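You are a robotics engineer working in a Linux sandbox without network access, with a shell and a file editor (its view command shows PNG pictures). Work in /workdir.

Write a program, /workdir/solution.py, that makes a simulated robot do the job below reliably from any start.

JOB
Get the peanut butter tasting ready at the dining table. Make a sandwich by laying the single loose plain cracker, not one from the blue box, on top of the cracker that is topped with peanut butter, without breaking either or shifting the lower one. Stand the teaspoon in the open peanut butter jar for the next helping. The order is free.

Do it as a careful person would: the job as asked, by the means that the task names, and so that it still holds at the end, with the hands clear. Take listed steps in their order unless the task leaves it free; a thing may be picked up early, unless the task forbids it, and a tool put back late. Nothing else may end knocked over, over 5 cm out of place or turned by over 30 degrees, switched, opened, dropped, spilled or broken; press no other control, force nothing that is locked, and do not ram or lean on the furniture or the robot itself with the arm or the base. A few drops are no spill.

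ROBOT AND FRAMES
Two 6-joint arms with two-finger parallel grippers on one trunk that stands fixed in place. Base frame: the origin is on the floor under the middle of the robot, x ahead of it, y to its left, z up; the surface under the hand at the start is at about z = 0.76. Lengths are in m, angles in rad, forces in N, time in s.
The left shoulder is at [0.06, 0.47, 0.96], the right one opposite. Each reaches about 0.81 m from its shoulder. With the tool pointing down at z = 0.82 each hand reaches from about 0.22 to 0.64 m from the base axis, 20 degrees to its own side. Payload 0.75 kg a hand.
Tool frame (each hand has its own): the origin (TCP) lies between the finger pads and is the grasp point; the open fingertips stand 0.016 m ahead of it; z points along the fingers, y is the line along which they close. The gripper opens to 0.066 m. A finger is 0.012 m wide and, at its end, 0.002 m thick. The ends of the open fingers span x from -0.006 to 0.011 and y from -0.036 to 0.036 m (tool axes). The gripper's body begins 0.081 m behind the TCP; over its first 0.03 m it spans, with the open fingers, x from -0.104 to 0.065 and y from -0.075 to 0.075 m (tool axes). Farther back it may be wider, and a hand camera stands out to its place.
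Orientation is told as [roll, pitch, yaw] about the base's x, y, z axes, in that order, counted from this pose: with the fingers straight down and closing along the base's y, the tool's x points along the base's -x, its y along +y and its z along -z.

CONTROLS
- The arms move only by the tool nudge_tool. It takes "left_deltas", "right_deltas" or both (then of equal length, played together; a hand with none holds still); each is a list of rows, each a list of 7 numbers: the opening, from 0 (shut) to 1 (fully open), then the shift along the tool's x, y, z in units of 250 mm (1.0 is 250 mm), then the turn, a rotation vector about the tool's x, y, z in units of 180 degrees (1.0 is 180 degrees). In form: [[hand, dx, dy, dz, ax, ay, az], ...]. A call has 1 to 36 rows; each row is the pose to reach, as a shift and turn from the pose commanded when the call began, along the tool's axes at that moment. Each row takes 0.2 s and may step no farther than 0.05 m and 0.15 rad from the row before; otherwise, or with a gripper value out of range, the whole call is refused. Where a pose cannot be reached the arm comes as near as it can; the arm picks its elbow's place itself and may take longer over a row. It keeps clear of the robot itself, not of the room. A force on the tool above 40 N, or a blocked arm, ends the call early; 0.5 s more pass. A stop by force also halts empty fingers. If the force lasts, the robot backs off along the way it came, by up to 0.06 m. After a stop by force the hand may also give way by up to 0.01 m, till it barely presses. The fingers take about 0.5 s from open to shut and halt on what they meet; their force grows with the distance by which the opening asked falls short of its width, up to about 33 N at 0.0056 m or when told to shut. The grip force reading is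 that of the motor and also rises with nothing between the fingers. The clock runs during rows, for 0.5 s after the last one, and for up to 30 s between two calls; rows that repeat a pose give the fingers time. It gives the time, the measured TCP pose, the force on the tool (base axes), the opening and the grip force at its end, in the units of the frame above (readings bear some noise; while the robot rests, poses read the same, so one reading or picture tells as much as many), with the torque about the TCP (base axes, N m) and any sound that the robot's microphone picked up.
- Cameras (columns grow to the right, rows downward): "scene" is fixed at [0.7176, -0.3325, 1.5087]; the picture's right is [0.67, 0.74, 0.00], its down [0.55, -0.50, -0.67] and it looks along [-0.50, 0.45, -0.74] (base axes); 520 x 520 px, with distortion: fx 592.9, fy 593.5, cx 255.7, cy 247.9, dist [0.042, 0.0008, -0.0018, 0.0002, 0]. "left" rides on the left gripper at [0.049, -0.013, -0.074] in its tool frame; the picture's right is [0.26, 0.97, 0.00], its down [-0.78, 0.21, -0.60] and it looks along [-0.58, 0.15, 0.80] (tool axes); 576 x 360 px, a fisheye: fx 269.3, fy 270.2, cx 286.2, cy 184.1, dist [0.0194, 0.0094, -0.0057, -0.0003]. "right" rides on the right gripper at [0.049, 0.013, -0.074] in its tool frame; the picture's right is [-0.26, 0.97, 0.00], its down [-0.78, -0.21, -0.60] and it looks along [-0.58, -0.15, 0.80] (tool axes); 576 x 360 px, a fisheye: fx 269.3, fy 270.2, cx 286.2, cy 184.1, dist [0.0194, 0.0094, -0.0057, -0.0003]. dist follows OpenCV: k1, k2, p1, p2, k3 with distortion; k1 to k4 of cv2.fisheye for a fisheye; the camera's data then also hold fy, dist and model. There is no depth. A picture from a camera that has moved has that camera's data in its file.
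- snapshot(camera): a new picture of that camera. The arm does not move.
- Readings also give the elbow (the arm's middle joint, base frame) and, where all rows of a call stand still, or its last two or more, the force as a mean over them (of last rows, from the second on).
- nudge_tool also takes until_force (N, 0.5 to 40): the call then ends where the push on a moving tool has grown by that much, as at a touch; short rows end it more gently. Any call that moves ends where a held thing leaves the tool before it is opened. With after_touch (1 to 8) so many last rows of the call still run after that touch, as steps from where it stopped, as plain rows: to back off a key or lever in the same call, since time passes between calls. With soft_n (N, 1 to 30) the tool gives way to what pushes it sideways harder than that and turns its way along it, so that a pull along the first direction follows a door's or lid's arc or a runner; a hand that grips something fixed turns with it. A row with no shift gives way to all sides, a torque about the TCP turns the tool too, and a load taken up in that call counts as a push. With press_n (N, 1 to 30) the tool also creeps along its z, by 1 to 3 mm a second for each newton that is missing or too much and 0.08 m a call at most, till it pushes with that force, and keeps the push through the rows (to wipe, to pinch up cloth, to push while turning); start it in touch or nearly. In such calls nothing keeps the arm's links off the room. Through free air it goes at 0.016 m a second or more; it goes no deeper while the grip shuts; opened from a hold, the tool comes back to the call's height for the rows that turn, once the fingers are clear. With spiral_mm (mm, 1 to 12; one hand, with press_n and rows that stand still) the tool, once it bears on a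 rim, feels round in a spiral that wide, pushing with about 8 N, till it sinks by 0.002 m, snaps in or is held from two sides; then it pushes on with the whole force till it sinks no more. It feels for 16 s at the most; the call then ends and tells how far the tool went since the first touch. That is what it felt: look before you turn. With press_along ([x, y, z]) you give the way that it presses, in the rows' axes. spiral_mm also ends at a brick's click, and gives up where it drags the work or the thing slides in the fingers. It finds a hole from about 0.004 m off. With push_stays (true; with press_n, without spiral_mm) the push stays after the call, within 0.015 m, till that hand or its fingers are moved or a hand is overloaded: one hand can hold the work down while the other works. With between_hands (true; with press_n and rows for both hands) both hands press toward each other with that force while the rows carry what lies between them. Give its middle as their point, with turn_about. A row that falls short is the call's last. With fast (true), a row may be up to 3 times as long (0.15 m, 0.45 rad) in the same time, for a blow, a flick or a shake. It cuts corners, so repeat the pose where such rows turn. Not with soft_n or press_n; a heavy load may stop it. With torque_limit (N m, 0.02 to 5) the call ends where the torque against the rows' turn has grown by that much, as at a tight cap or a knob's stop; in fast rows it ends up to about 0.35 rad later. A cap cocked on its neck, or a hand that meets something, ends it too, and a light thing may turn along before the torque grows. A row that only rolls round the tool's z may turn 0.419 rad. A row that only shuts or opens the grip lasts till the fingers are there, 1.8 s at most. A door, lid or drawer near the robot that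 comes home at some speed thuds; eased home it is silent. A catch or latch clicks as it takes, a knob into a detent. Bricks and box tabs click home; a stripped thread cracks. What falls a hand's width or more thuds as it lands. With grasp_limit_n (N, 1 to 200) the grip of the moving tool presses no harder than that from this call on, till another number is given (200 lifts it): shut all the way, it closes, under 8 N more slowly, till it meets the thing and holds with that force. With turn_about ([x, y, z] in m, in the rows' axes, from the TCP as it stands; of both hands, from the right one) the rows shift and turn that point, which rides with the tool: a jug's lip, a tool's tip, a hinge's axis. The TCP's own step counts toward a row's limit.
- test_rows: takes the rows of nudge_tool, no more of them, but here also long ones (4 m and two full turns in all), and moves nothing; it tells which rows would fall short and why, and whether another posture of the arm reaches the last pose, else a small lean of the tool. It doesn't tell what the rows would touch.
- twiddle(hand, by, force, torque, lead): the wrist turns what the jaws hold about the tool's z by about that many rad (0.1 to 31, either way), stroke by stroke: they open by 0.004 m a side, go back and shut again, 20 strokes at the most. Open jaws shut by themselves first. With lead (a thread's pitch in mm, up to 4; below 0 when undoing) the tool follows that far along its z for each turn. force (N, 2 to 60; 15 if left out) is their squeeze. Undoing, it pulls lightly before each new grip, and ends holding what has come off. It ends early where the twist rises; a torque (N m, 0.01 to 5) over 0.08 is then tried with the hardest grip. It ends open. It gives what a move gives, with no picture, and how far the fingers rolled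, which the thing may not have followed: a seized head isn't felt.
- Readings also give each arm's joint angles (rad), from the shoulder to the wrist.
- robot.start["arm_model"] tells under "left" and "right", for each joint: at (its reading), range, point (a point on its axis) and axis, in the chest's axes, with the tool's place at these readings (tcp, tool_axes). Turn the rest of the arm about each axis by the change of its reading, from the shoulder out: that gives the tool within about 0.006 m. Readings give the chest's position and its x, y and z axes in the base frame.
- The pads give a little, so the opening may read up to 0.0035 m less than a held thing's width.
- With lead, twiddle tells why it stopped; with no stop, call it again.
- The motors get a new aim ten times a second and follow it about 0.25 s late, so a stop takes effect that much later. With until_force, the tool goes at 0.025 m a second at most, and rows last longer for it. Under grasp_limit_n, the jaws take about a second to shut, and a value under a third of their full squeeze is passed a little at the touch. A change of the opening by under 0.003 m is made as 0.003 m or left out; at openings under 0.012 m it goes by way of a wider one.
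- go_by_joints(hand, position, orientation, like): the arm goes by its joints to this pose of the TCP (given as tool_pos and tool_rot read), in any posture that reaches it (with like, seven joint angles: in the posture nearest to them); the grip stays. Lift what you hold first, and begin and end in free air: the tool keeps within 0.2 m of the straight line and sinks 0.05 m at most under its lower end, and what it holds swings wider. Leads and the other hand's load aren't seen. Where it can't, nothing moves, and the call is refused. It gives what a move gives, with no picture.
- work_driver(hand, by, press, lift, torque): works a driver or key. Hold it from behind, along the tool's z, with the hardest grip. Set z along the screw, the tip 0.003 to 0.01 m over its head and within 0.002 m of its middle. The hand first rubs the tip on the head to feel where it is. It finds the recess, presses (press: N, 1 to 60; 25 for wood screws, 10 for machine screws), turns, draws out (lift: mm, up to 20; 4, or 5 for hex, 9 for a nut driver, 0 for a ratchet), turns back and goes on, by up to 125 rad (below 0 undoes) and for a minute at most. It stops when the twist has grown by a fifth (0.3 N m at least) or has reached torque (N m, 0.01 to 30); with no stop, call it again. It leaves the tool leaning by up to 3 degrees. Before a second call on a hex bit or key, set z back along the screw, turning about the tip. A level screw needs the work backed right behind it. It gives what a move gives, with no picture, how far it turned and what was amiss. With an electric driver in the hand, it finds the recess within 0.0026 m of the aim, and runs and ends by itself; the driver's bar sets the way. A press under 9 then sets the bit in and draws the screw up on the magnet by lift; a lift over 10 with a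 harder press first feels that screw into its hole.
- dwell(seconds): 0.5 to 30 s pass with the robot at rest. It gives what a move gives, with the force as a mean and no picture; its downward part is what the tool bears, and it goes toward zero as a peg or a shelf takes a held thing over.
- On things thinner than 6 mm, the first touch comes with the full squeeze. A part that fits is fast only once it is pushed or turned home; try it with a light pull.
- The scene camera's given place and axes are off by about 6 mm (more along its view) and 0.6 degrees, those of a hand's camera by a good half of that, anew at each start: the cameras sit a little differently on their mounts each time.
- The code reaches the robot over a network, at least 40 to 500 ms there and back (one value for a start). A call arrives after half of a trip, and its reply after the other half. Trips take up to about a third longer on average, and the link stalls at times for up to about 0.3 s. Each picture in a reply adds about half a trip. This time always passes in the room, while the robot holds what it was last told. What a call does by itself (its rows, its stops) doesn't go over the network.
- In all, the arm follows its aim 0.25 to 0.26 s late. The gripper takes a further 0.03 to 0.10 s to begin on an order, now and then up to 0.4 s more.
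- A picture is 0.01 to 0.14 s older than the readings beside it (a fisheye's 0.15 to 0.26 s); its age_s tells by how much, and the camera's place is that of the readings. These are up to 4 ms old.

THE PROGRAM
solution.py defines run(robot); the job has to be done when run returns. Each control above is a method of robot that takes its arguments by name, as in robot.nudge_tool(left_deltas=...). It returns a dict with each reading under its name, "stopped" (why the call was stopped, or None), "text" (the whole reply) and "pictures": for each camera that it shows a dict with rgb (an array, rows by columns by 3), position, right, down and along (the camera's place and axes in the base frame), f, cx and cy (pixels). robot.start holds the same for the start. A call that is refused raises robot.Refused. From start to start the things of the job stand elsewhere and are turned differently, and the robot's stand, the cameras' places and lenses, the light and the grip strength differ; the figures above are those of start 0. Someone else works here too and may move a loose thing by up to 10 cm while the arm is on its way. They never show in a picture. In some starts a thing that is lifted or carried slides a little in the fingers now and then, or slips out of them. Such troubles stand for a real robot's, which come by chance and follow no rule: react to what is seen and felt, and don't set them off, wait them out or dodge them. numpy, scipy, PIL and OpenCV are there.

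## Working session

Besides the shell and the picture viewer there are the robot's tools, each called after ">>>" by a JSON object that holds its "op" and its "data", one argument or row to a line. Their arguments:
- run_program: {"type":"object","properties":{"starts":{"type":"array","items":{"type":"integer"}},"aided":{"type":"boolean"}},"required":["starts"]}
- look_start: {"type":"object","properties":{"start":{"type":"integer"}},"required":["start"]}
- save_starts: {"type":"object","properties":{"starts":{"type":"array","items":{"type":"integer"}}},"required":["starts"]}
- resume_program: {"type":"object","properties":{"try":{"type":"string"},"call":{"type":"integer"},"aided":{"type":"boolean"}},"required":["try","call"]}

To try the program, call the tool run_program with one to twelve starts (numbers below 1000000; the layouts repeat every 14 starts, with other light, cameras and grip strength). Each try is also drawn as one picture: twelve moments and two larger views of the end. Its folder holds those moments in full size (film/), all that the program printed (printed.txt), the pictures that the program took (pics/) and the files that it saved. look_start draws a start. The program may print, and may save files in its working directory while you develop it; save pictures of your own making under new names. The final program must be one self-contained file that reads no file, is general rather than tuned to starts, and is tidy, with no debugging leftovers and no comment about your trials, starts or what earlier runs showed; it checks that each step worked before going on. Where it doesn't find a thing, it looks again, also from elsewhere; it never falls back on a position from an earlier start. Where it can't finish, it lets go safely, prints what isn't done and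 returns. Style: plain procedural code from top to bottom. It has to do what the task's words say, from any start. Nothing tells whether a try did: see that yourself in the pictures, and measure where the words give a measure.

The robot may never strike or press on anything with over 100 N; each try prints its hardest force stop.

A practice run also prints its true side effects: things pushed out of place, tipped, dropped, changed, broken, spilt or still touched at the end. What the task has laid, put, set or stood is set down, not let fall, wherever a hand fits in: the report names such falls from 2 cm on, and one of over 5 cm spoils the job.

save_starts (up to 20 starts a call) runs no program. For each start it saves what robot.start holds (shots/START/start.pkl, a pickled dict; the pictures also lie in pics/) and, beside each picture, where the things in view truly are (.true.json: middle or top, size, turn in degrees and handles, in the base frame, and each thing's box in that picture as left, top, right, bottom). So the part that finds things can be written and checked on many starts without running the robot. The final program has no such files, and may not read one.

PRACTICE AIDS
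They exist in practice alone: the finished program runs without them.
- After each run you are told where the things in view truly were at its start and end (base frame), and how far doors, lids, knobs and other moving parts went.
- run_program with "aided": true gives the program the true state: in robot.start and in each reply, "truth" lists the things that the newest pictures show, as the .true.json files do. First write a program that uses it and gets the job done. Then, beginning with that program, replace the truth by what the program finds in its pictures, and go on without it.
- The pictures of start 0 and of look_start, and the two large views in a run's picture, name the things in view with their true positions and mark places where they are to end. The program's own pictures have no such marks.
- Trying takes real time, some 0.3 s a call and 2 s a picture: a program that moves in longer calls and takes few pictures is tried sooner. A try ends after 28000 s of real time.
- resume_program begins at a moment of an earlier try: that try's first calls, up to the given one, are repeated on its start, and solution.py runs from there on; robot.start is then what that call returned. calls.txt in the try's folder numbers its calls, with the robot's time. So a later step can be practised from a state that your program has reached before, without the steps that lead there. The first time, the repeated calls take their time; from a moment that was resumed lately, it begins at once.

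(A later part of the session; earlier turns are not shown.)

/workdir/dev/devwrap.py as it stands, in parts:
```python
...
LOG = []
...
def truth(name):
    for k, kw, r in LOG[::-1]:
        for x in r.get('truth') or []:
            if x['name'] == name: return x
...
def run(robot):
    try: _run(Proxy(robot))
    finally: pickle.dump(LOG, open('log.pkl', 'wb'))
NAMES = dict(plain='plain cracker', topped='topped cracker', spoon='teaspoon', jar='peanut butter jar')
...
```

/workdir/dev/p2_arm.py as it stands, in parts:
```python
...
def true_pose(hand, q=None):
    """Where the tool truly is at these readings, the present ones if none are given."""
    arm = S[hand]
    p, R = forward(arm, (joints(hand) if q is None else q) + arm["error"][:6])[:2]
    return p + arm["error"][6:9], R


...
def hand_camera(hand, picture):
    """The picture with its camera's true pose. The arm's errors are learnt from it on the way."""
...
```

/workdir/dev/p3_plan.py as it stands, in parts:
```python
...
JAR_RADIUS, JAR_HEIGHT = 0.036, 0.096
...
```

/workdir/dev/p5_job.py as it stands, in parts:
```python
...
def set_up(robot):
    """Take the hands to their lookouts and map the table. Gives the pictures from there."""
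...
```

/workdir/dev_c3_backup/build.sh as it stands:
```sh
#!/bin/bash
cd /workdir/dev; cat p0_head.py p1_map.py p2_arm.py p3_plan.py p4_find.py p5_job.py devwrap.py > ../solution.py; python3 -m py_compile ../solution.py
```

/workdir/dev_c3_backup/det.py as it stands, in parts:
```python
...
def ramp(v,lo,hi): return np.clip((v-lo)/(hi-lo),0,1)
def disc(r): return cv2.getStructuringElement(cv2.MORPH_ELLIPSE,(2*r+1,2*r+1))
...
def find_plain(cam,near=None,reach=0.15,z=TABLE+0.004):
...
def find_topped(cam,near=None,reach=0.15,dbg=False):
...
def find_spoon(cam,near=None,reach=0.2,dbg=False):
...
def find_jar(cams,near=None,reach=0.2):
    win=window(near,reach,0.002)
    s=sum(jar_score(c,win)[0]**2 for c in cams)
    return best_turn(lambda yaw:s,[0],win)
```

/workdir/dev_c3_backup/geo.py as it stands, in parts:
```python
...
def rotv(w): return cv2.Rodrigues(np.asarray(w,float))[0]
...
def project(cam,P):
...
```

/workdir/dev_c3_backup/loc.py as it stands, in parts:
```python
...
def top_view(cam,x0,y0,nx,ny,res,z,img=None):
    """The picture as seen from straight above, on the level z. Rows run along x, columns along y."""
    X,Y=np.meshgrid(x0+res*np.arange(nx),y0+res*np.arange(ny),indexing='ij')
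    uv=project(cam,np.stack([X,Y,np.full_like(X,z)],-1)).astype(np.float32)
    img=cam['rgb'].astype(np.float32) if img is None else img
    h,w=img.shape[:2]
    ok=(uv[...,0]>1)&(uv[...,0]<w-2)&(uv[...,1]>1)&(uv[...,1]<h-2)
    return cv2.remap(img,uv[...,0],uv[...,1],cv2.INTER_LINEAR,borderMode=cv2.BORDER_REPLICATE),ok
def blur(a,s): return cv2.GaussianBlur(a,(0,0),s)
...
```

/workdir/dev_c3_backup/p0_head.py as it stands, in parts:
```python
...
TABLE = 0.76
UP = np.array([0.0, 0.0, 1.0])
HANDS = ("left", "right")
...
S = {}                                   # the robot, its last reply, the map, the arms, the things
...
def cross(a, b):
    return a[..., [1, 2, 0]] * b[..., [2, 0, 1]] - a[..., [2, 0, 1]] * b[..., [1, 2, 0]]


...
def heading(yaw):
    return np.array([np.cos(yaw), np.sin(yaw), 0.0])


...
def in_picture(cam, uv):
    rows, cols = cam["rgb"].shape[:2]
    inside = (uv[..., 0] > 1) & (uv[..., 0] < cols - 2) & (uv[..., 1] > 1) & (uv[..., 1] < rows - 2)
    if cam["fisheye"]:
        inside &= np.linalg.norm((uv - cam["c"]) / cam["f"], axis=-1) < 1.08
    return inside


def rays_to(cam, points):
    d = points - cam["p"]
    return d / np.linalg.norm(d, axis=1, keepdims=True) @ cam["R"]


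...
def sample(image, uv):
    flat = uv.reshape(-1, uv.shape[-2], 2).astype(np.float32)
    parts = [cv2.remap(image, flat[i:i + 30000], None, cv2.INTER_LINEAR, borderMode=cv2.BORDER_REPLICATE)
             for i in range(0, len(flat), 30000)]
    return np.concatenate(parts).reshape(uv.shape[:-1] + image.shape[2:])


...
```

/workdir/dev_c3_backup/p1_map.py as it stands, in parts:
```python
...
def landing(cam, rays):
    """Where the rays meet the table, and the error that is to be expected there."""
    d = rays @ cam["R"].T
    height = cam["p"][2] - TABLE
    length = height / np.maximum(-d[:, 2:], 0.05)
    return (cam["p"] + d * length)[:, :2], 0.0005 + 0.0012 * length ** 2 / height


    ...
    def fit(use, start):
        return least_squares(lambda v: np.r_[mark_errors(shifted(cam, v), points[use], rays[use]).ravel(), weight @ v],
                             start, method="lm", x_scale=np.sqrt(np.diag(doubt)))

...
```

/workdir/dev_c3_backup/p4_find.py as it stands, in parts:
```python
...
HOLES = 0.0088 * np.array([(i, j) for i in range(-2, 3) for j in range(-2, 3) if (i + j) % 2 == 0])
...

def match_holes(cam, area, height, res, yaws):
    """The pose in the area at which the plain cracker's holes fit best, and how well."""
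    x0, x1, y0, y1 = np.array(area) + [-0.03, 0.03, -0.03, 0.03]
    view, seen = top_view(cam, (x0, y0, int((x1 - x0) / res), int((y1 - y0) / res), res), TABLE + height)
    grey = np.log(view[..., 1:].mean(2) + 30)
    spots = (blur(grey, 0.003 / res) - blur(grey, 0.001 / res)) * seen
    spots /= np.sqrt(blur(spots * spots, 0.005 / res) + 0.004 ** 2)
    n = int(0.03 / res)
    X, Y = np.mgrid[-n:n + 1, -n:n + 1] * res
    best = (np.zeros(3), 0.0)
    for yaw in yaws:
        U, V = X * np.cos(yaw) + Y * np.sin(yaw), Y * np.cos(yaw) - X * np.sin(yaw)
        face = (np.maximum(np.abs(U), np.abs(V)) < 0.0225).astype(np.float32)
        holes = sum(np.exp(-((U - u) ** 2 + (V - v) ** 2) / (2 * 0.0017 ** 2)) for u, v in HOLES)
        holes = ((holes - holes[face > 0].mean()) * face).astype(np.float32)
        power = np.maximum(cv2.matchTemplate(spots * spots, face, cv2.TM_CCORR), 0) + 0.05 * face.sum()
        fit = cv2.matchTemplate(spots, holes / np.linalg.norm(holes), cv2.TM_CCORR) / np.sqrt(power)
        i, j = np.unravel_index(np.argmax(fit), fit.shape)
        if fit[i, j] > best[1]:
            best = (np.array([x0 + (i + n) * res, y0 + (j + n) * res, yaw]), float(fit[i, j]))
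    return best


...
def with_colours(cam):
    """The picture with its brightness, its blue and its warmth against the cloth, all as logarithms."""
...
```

View /tmp/a.png

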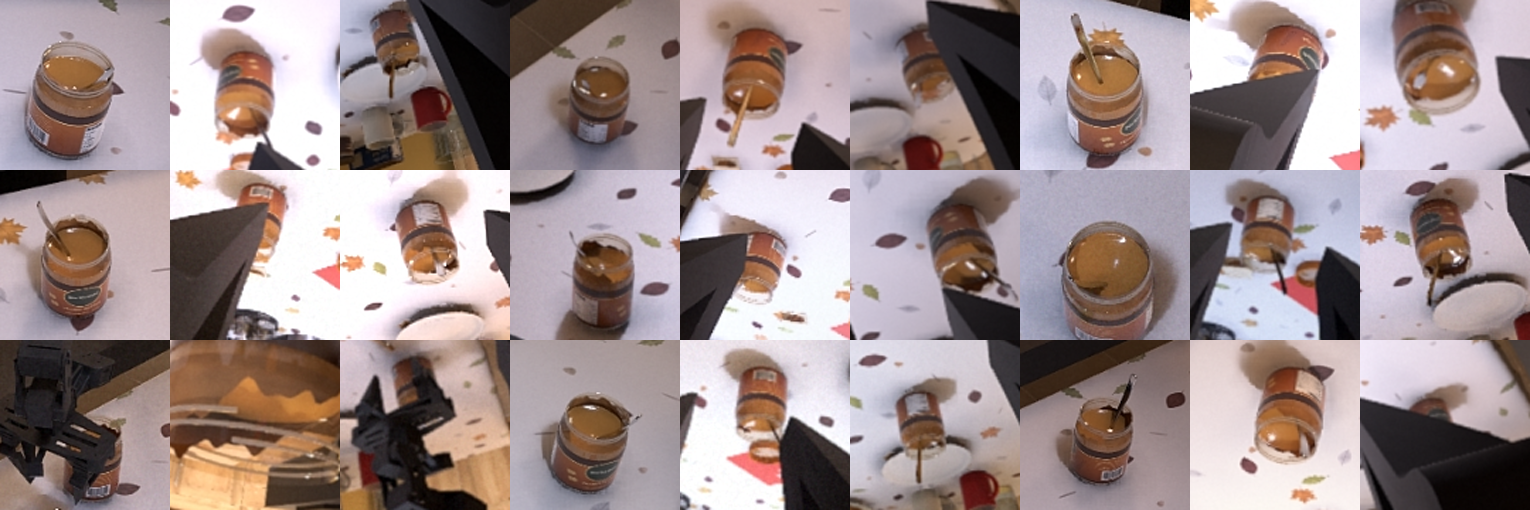

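```bash
cd /workdir/dev; cat > c13.py <<'E'
# replay localisation on older logs and keep all hand views with their located cameras
import sys,glob,pickle,multiprocessing as mp
src=''.join(open(f'/workdir/dev/{f}.py').read() for f in ('p0_head','p1_map','p2_arm','p3_plan','p4_find','p5_job','devwrap'))
exec(src); cv2.setNumThreads(1)
def dbg(*a): pass
def go_to_lookout(*a): pass
def one(run):
    L=pickle.load(open(run+'/log.pkl','rb'))[:135]; LOG.clear(); LOG.append(L[0]); out=[]
    k=[i for i,x in enumerate(L) if x[0]=='snapshot'][:3]
    class Rb:
        start=L[0][2]
        def snapshot(s,camera):
            S['reply']=L[k[0]-1][2]; return [L[i][2] for i in k if L[i][1]['camera']==camera][0]
    cams=set_up(Rb()); top=find_topped(cams,truth('topped cracker')['centre'],0.015)[0]; jar=find_jar(cams,truth('peanut butter jar')['centre'],0.02)[0]
    off=np.r_[top[:2]-truth('topped cracker')['centre'][:2],0]
    for i,(n,kw,r) in enumerate(L):
        if i<k[0]: continue
        LOG.append(L[i])
        if n=='nudge_tool': S['reply']=r
        else:
            h=kw['camera']; cam=S['scene'] if h=='scene' else hand_camera(h,r['pictures'][h])
            out.append(dict(run=run[-11:],i=i,name=h,cam=dict(cam,rgb=r['pictures'][h]['rgb']),top=top,jar=jar,off=off,T={k:truth(v) for k,v in NAMES.items()},open={h:S['reply'][h+'_opening'] for h in HANDS},tool={h:true_pose(h) for h in HANDS}))
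    return out
runs=sorted(sum([glob.glob(f'/workdir/runs/{a}_*') for a in ['019','020','022']],[]))
with mp.Pool(2) as P: res=sum(P.map(one,runs,1),[])
pickle.dump(res,open('views.pkl','wb')); print(len(res))
E
time python3 c13.py
```

```text
438
real	1m37.710s
user	2m40.790s
sys	0m17.609s
```

```bash
cd /workdir/dev; python3 - <<'E'
def sub(f,a,b,n=1):
    s=open(f).read(); assert s.count(a)>=1,(f,a); open(f,'w').write(s.replace(a,b))
sub('p4_find.py','''def match_holes(cam, area, height, res, yaws):
    """The pose in the area at which the plain cracker's holes fit best, and how well."""
    x0, x1, y0, y1 = np.array(area) + [-0.03, 0.03, -0.03, 0.03]
    view, seen = top_view(cam, (x0, y0, int((x1 - x0) / res), int((y1 - y0) / res), res), TABLE + height)
    grey = np.log(view[..., 1:].mean(2) + 30)
    spots = (blur(grey, 0.003 / res) - blur(grey, 0.001 / res)) * seen
    spots /= np.sqrt(blur(spots * spots, 0.005 / res) + 0.004 ** 2)
    n = int(0.03 / res)
''','''def dark_spots(cam, area, height, res):
    """A top view of the area and 0.03 m round it, in which a cracker's holes stand out."""
    x0, x1, y0, y1 = np.array(area) + [-0.03, 0.03, -0.03, 0.03]
    view, seen = top_view(cam, (x0, y0, int((x1 - x0) / res), int((y1 - y0) / res), res), TABLE + height)
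    grey = np.log(view[..., 1:].mean(2) + 30)
    spots = (blur(grey, 0.003 / res) - blur(grey, 0.001 / res)) * seen
    return spots / np.sqrt(blur(spots * spots, 0.005 / res) + 0.004 ** 2), np.array([x0, y0])


def match_holes(cam, area, height, res, yaws):
    """The pose in the area at which the plain cracker's holes fit best, and how well."""
    spots, (x0, y0) = dark_spots(cam, area, height, res)
    n = int(0.03 / res)
''')
open('p4_find.py','a').write('''def cracker_frame(pose):
    """The middle of the underside and the axes of a cracker. Its pose goes on with its height and its tilt."""
    return np.r_[pose[:2], TABLE + pose[3]], rotv(np.r_[pose[4:], 0.0]) @ rotv(pose[2] * UP)


def over_cracker(cam, pose):
    """The camera, carried along with a cracker from this pose to the pose 0."""
    middle, axes = cracker_frame(pose)
    return dict(cam, p=(cam["p"] - middle) @ axes + TABLE * UP, R=axes.T @ cam["R"])


def fit_cracker(cam, pose):
    """The full pose near this one that fits the holes in a close-up, and how well."""
    res, window = 0.0004, np.argwhere(disc(9)) - 9
    for _ in range(3):
        flat = over_cracker(cam, pose)
        spots, corner = dark_spots(flat, np.zeros(4), 0.004, res)
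        cells = np.rint((HOLES - corner) / res).astype(int)[:, None] + window
        cells = cells[np.arange(len(HOLES)), np.argmax(spots[cells[..., 0], cells[..., 1]], axis=1)]
        rays = rays_to(flat, np.c_[corner + res * cells, np.full(len(HOLES), TABLE + 0.004)])

        def misses(trial):
            moved = over_cracker(cam, trial)
            places = landing(dict(moved, p=moved["p"] - 0.004 * UP), rays)[0]
            return np.r_[(places - HOLES).ravel(), 0.0005 * (trial - pose)[4:]]

        pose = least_squares(misses, pose, loss="cauchy", f_scale=0.0007, x_scale=[1, 1, 40, 1, 40, 40]).x
    return pose, match_holes(over_cracker(cam, pose), 0.001 * np.array([-1, 1, -1, 1]), 0.004, res, [0.0])[1]


def find_tilted(cam, near, reach):
    """The full pose of the plain cracker in a close-up, though it may lie on something or lean on it."""
    tilts = [(0.0, 0.0)] + [slope * heading(way)[:2] for slope, ways in ((0.27, 6), (0.54, 12)) for way in np.arange(ways) * 2 * np.pi / ways]
    fits = []
    for guess in (np.r_[near[:2], 0.0, height, tilt] for height in (0.005, 0.016) for tilt in tilts):
        (u, v, yaw), score = match_holes(over_cracker(cam, guess), reach * np.array([-1, 1, -1, 1]), 0.004, 0.0012, np.radians(np.arange(0, 90, 9)))
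        middle, axes = cracker_frame(guess)
        middle = middle + axes @ [u, v, 0]
        fits.append((score, np.r_[middle[:2], yaw, middle[2] - TABLE, guess[4:]]))
    return max((fit_cracker(cam, pose) for _, pose in sorted(fits, key=lambda fit: -fit[0])[:3]), key=lambda fit: fit[1])


''')
E
cat > c14.py <<'E'
import sys,glob,pickle
src=''.join(open(f'/workdir/dev/{f}.py').read() for f in ('p0_head','p1_map','p2_arm','p3_plan','p4_find','p5_job','devwrap'))
for a,b in eval(sys.argv[1]) if len(sys.argv)>1 else []:
    assert a in src,a; src=src.replace(a,b)
exec(src); rng=np.random.default_rng(0); rows={}
for o in pickle.load(open('views.pkl','rb')):
    T=o['T']['plain']; c=np.array(T['centre']); cam=dict(o['cam'],rgb=o['cam']['rgb'].astype(np.float32))
    if o['name']=='scene' or np.linalg.norm(cam['p']-c)>0.2 or not in_picture(cam,project(cam,c)): continue
    kind='held' if 0.046<o['open'][o['name']]<0.058 else 'top' if c[2]>0.77 else 'flat'
    if kind=='held' or (kind=='flat' and o['i']%3): continue
    t0=time.time(); p,s=find_tilted(cam,c+rng.normal(0,0.008,3),0.04); e=np.r_[(p[:2]-c[:2]-o['off'][:2])*1000,(p[3]+0.762-c[2])*1000,np.degrees(np.linalg.norm(p[4:]))-T['tilt'],s*100]
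    rows.setdefault(kind,[]).append(e)
    if kind=='top' or s<0.7: print(o['run'],o['i'],kind,T['tilt'],e,np.degrees(p[4:]),round(time.time()-t0,2),round(np.linalg.norm(cam['p']-c),2))
for k,e in rows.items(): e=np.array(e); print(k,len(e),e.mean(0),e.std(0),np.abs(e).max(0))
E
time python3 c14.py
```

```text
/019_start0 30 top 10 [ 1.1  0.4 -1.9 -0.1 84.2] [-2.4 -9.6] 0.25 0.12
/019_start1 32 top 9 [ 0.7  0.2 -1.9  0.7 84.8] [-4.9 -8.4] 0.24 0.13
/019_start2 12 flat 0 [-1.   0.8 -1.4  1.4 70. ] [1.4 0.1] 0.26 0.16
/019_start2 54 top 9 [-0.1  0.8 -0.3 -2.  79.3] [2.1 6.7] 0.24 0.14
/020_start2 44 top 20 [ 1.4  1.   0.1  0.2 82.1] [  2.2 -20.1] 0.25 0.13
/020_start3 29 top 9 [-0.6  0.9 -0.3  0.  76.2] [6.5 6.3] 0.26 0.12
/020_start5 33 top 9 [ 0.8  0.5  1.7 -0.9 87. ] [ 1.5 -7.9] 0.24 0.12
/020_start6 33 top 10 [-0.5  1.2 -0.2 -0.  61.1] [9.  4.3] 0.24 0.12
/020_start7 30 top 9 [ 0.1  1.5 -2.  -0.4 84.1] [6.7 5.5] 0.24 0.11
/020_start8 45 top 10 [ 1.   2.3 -3.5 -1.8 86.3] [ 7.4 -3.6] 0.24 0.13
/020_start9 57 top 9 [ 0.6  1.4  0.  -3.1 81.8] [ 4.7 -3.6] 0.25 0.13
022_start10 12 flat 0 [-0.1 -0.3 -0.3  4.5 40. ] [1.1 4.4] 0.26 0.16
022_start10 62 top 9 [ 1.2  1.9 -2.3  3.8 79.5] [10.6 -7.1] 0.24 0.13
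flat 22 [ 1.3  0.1 -1.1  1.5 81.1] [2.  0.9 1.4 1.4 9.7] [ 5.8  1.9  4.2  4.5 87.5]
top 11 [ 0.5  1.1 -1.  -0.3 80.6] [0.7 0.6 1.4 1.7 6.9] [ 1.4  2.3  3.5  3.8 87. ]
real	0m8.755s
user	0m8.778s
sys	0m0.148s
```

```bash
cd /workdir/dev; cat >> p4_find.py <<'E'
def handle_over_jar(cams, jar):
    """How well the pictures show a handle that sticks out of the jar, leaning on its rim."""
    ways = np.array([(way, radius, slant) for way in np.radians(np.arange(0, 360, 5))
                     for radius in (0.02, 0.0235, 0.027, 0.0305) for slant in (0.15, 0.3, 0.45)])
    heights = np.linspace(0.104, 0.132, 8)
    out = ways[:, 1:2] + ways[:, 2:] * (heights - JAR_HEIGHT)
    points = np.stack([jar[0] + out * np.cos(ways[:, :1]), jar[1] + out * np.sin(ways[:, :1]), TABLE + heights + 0 * out], -1)
    total = 0.0
    for cam in cams:
        aside = cross(points[:, -1:] - points[:, :1], points - cam["p"])
        aside *= 0.006 / np.linalg.norm(aside, axis=2, keepdims=True)
        image = np.dstack([cam["grey"], cam["blue"]])
        left, middle, right = (sample(image, project(cam, points + k * aside)) for k in (-1, 0, 1))
        ridge = np.minimum(*(np.linalg.norm(middle - side, axis=2) for side in (left, right))) - 0.5 * np.linalg.norm(left - right, axis=2)
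        long = np.linalg.norm(project(cam, points[:, -1]) - project(cam, points[:, 0]), axis=1)
        total = total + np.quantile(np.tanh(2 * np.maximum(ridge, 0)), 0.3, axis=1) * ramp(long, 3, 10)
    return total.max()


E
cat > c15.py <<'E'
import sys,glob,pickle
src=''.join(open(f'/workdir/dev/{f}.py').read() for f in ('p0_head','p1_map','p2_arm','p3_plan','p4_find','p5_job','devwrap'))
for a,b in eval(sys.argv[1]) if len(sys.argv)>1 else []:
    assert a in src,a; src=src.replace(a,b)
exec(src); rng=np.random.default_rng(0); V=pickle.load(open('views.pkl','rb')); res={0:[],1:[]}
def fl(o): return dict(o['cam'],rgb=o['cam']['rgb'].astype(np.float32))
for a,b,c in zip(V,V[1:],V[2:]):
    if (a['name'],b['name'],c['name'])==('scene','left','right') and c['i']==a['i']+2:
        cams=[with_colours(fl(o)) for o in (a,b,c)]; inj=c['T']['spoon']['centre'][2]>0.8
        res[int(inj)].append(round(float(handle_over_jar(cams,a['jar'])),2))
print(sorted(res[0])[::-1]); print(sorted(res[1]))
if len(sys.argv)>1: exit()
fs=[]
for o in V:
    if o['name']=='scene' or o['cam']['p'][2]>0.98 or o['i']%2: continue
    near=o['tool'][o['name']][0]; c=np.array(o['T']['plain']['centre'])
    if o['open'][o['name']]>0.046 and o['open'][o['name']]<0.058: near=o['top']
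    p,s=find_tilted(fl(o),near,0.05)
    if np.linalg.norm(p[:2]-c[:2])>0.01: fs.append((round(s,2),o['run'],o['i'],round(float(np.linalg.norm(p[:2]-c[:2])),3)))
print(len(fs),sorted(fs)[::-1][:10])
E
time python3 c15.py
```

```text
[0.87, 0.83, 0.82, 0.8, 0.77, 0.77, 0.44, 0.25, 0.22, 0.21, 0.21, 0.19, 0.19, 0.19, 0.17, 0.17, 0.15, 0.11, 0.1, 0.09, 0.09, 0.09, 0.08, 0.07, 0.06, 0.05, 0.04, 0.04, 0.04, 0.04, 0.04, 0.04, 0.04, 0.04, 0.04, 0.04, 0.04, 0.04, 0.03, 0.03, 0.03, 0.03, 0.03, 0.03, 0.02, 0.02]
[0.28, 0.61, 0.64, 0.96, 0.96, 0.98, 0.98, 0.98, 1.11, 1.13, 1.38, 1.39, 1.58, 1.6, 1.83]
71 [(0.85, '/019_start1', 32, 0.014), (0.84, '/020_start7', 30, 0.012), (0.83, '/020_start8', 30, 0.02), (0.82, '/020_start2', 10, 0.024), (0.82, '/019_start1', 18, 0.015), (0.79, '/020_start7', 24, 0.011), (0.77, '/020_start5', 26, 0.014), (0.76, '/020_start8', 34, 0.031), (0.73, '/019_start1', 22, 0.029), (0.7, '/019_start2', 46, 0.021)]
real	0m43.439s
user	0m43.381s
sys	0m0.204s
```

```bash
cd /workdir/dev; cat > c16.py <<'E'
import sys,glob,pickle
src=''.join(open(f'/workdir/dev/{f}.py').read() for f in ('p0_head','p1_map','p2_arm','p3_plan','p4_find','p5_job','devwrap'))
exec(src); rng=np.random.default_rng(0); V=pickle.load(open('views.pkl','rb')); res={0:[],1:[]}; sand=[]
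def fl(o): return dict(o['cam'],rgb=o['cam']['rgb'].astype(np.float32))
for a,b,c in zip(V,V[1:],V[2:]):
    if (a['name'],b['name'],c['name'])==('scene','left','right') and c['i']==a['i']+2:
        inj=c['T']['spoon']['centre'][2]>0.8; on=c['T']['plain']['centre'][2]>0.77
        if not (inj or on): continue
        cams=[with_colours(fl(o)) for o in (a,b,c)]; S['edge']=a['top'][1]-0.17
        if inj: p,s=find_spoon(cams); res[0].append((round(float(s),2),a['run'][-7:],(p[:2]-a['jar'][:2]).round(2).tolist()))
        else:
            h=handle_over_jar(cams,a['jar'])
            if h>0.4: print('false handle',a['run'],h)
        if on: sand.append(round(find_plain(cams,a['top'],0.012,0.019)[1],2))
print(sorted(res[0])[::-1]); print(sorted(sand))
fs=[]
for o in V:
    if o['name']=='scene' or o['cam']['p'][2]>0.98 or o['i']%2: continue
    near=o['tool'][o['name']][0]; c=np.array(o['T']['plain']['centre'])+o['off']
    if o['open'][o['name']]>0.046 and o['open'][o['name']]<0.058: continue
    for near in (near,o['top']):
        p,s=find_tilted(fl(o),near,0.05)
        if np.linalg.norm(p[:2]-c[:2])>0.008: fs.append((round(s,2),o['run'],o['i'],round(float(np.linalg.norm(p[:2]-c[:2])),3)))
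print(len(fs),sorted(fs)[::-1][:10])
E
time python3 c16.py
```

```text
false handle /020_start4 0.43966856598854065
false handle /020_start8 0.7705202102661133
false handle /020_start8 0.8004678126890212
false handle /020_start8 0.8151519298553467
false handle /020_start8 0.8325455188751221
[(0.58, '_start7', [0.12, -0.13]), (0.52, 'start10', [-0.08, 0.12]), (0.47, '_start2', [-0.23, -0.2]), (0.46, '_start6', [-0.13, -0.01]), (0.44, '_start5', [-0.18, -0.06]), (0.44, '_start1', [-0.16, -0.24]), (0.42, '_start4', [-0.17, -0.04]), (0.42, '_start4', [-0.17, -0.05]), (0.41, '_start0', [0.11, 0.16]), (0.4, '_start3', [-0.15, -0.05]), (0.37, '_start4', [0.15, -0.18]), (0.37, '_start4', [0.09, -0.19]), (0.36, '_start4', [0.15, -0.18]), (0.36, '_start4', [0.05, -0.21]), (0.33, '_start9', [-0.26, -0.04])]
[0.41, 0.43, 0.44, 0.45, 0.45, 0.46, 0.47, 0.47, 0.49, 0.62, 0.65, 0.66, 0.66, 0.66, 0.66, 0.67, 0.67, 0.67, 0.67, 0.67, 0.67, 0.68, 0.68, 0.68, 0.69, 0.69, 0.7, 0.71, 0.71, 0.72, 0.72, 0.72, 0.72, 0.73, 0.73, 0.74, 0.75, 0.76, 0.76, 0.76, 0.82, 0.82]
118 [(0.82, '/020_start2', 10, 0.033), (0.57, '/019_start2', 12, 0.013), (0.48, '/020_start9', 86, 0.063), (0.45, '/019_start1', 44, 0.017), (0.43, '022_start10', 102, 0.241), (0.43, '/019_start1', 66, 0.045), (0.42, '022_start10', 118, 0.421), (0.42, '/020_start7', 70, 0.295), (0.41, '/020_start3', 52, 0.05), (0.4, '/020_start9', 86, 0.333)]
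real	1m21.417s
user	1m20.813s
sys	0m1.044s
```

```bash
cd /workdir/runs; for n in spoon jar plain topped; do echo $n; grep -h "sight $n [23]" 02[0-2]_*/dbg.txt | sed -E 's/.*\] ([0-9.]+) err.*/\1/' | sort -n | tr '\n' ' ' | cut -c1-200; echo; done
```

```text
spoon
0.65 0.65 0.66 0.66 0.66 0.66 0.66 0.66 0.66 0.67 0.67 0.69 0.7 0.79 0.8 0.87 0.87 0.89 0.9 0.91 0.92 0.93 0.94 0.94 0.94 0.94 0.95 0.95 0.97 0.97 0.98 0.98 0.98 0.99 0.99 0.99 1.0 1.0 1.0 1.0 1.0 1.0

jar
0.67 0.86 0.87 0.88 0.9 0.91 0.93 0.93 0.93 0.93 0.95 0.95 0.97 0.98 0.99 0.99 0.99 0.99 0.99 1.0 1.0 1.0 1.0 1.0 1.0 1.0 1.0 1.0 1.0 1.0 1.0 1.0 1.0 1.0 1.01 1.01 1.01 1.01 1.01 1.01 1.01 1.01 1.01 1

plain
0.38 0.39 0.41 0.46 0.56 0.58 0.68 0.73 0.78 0.79 0.8 0.82 0.82 0.84 0.84 0.84 0.85 0.86 0.86 0.86 0.87 0.87 0.87 0.87 0.87 0.87 0.88 0.88 0.88 0.89 0.89 0.89 0.9 0.9 0.91 

topped
0.51 0.51 0.52 0.52 0.52 0.53 0.53 0.53 0.54 0.55 0.58 0.59 0.59 0.61 0.73 0.74 0.74 0.82 0.84 0.88 0.91 0.92 0.95 0.95 0.95 0.95 0.96 0.96 0.97 0.97 0.97 0.98 0.98 0.98 0.99 0.99 1.0 1.01 1.02 1.02 1
```

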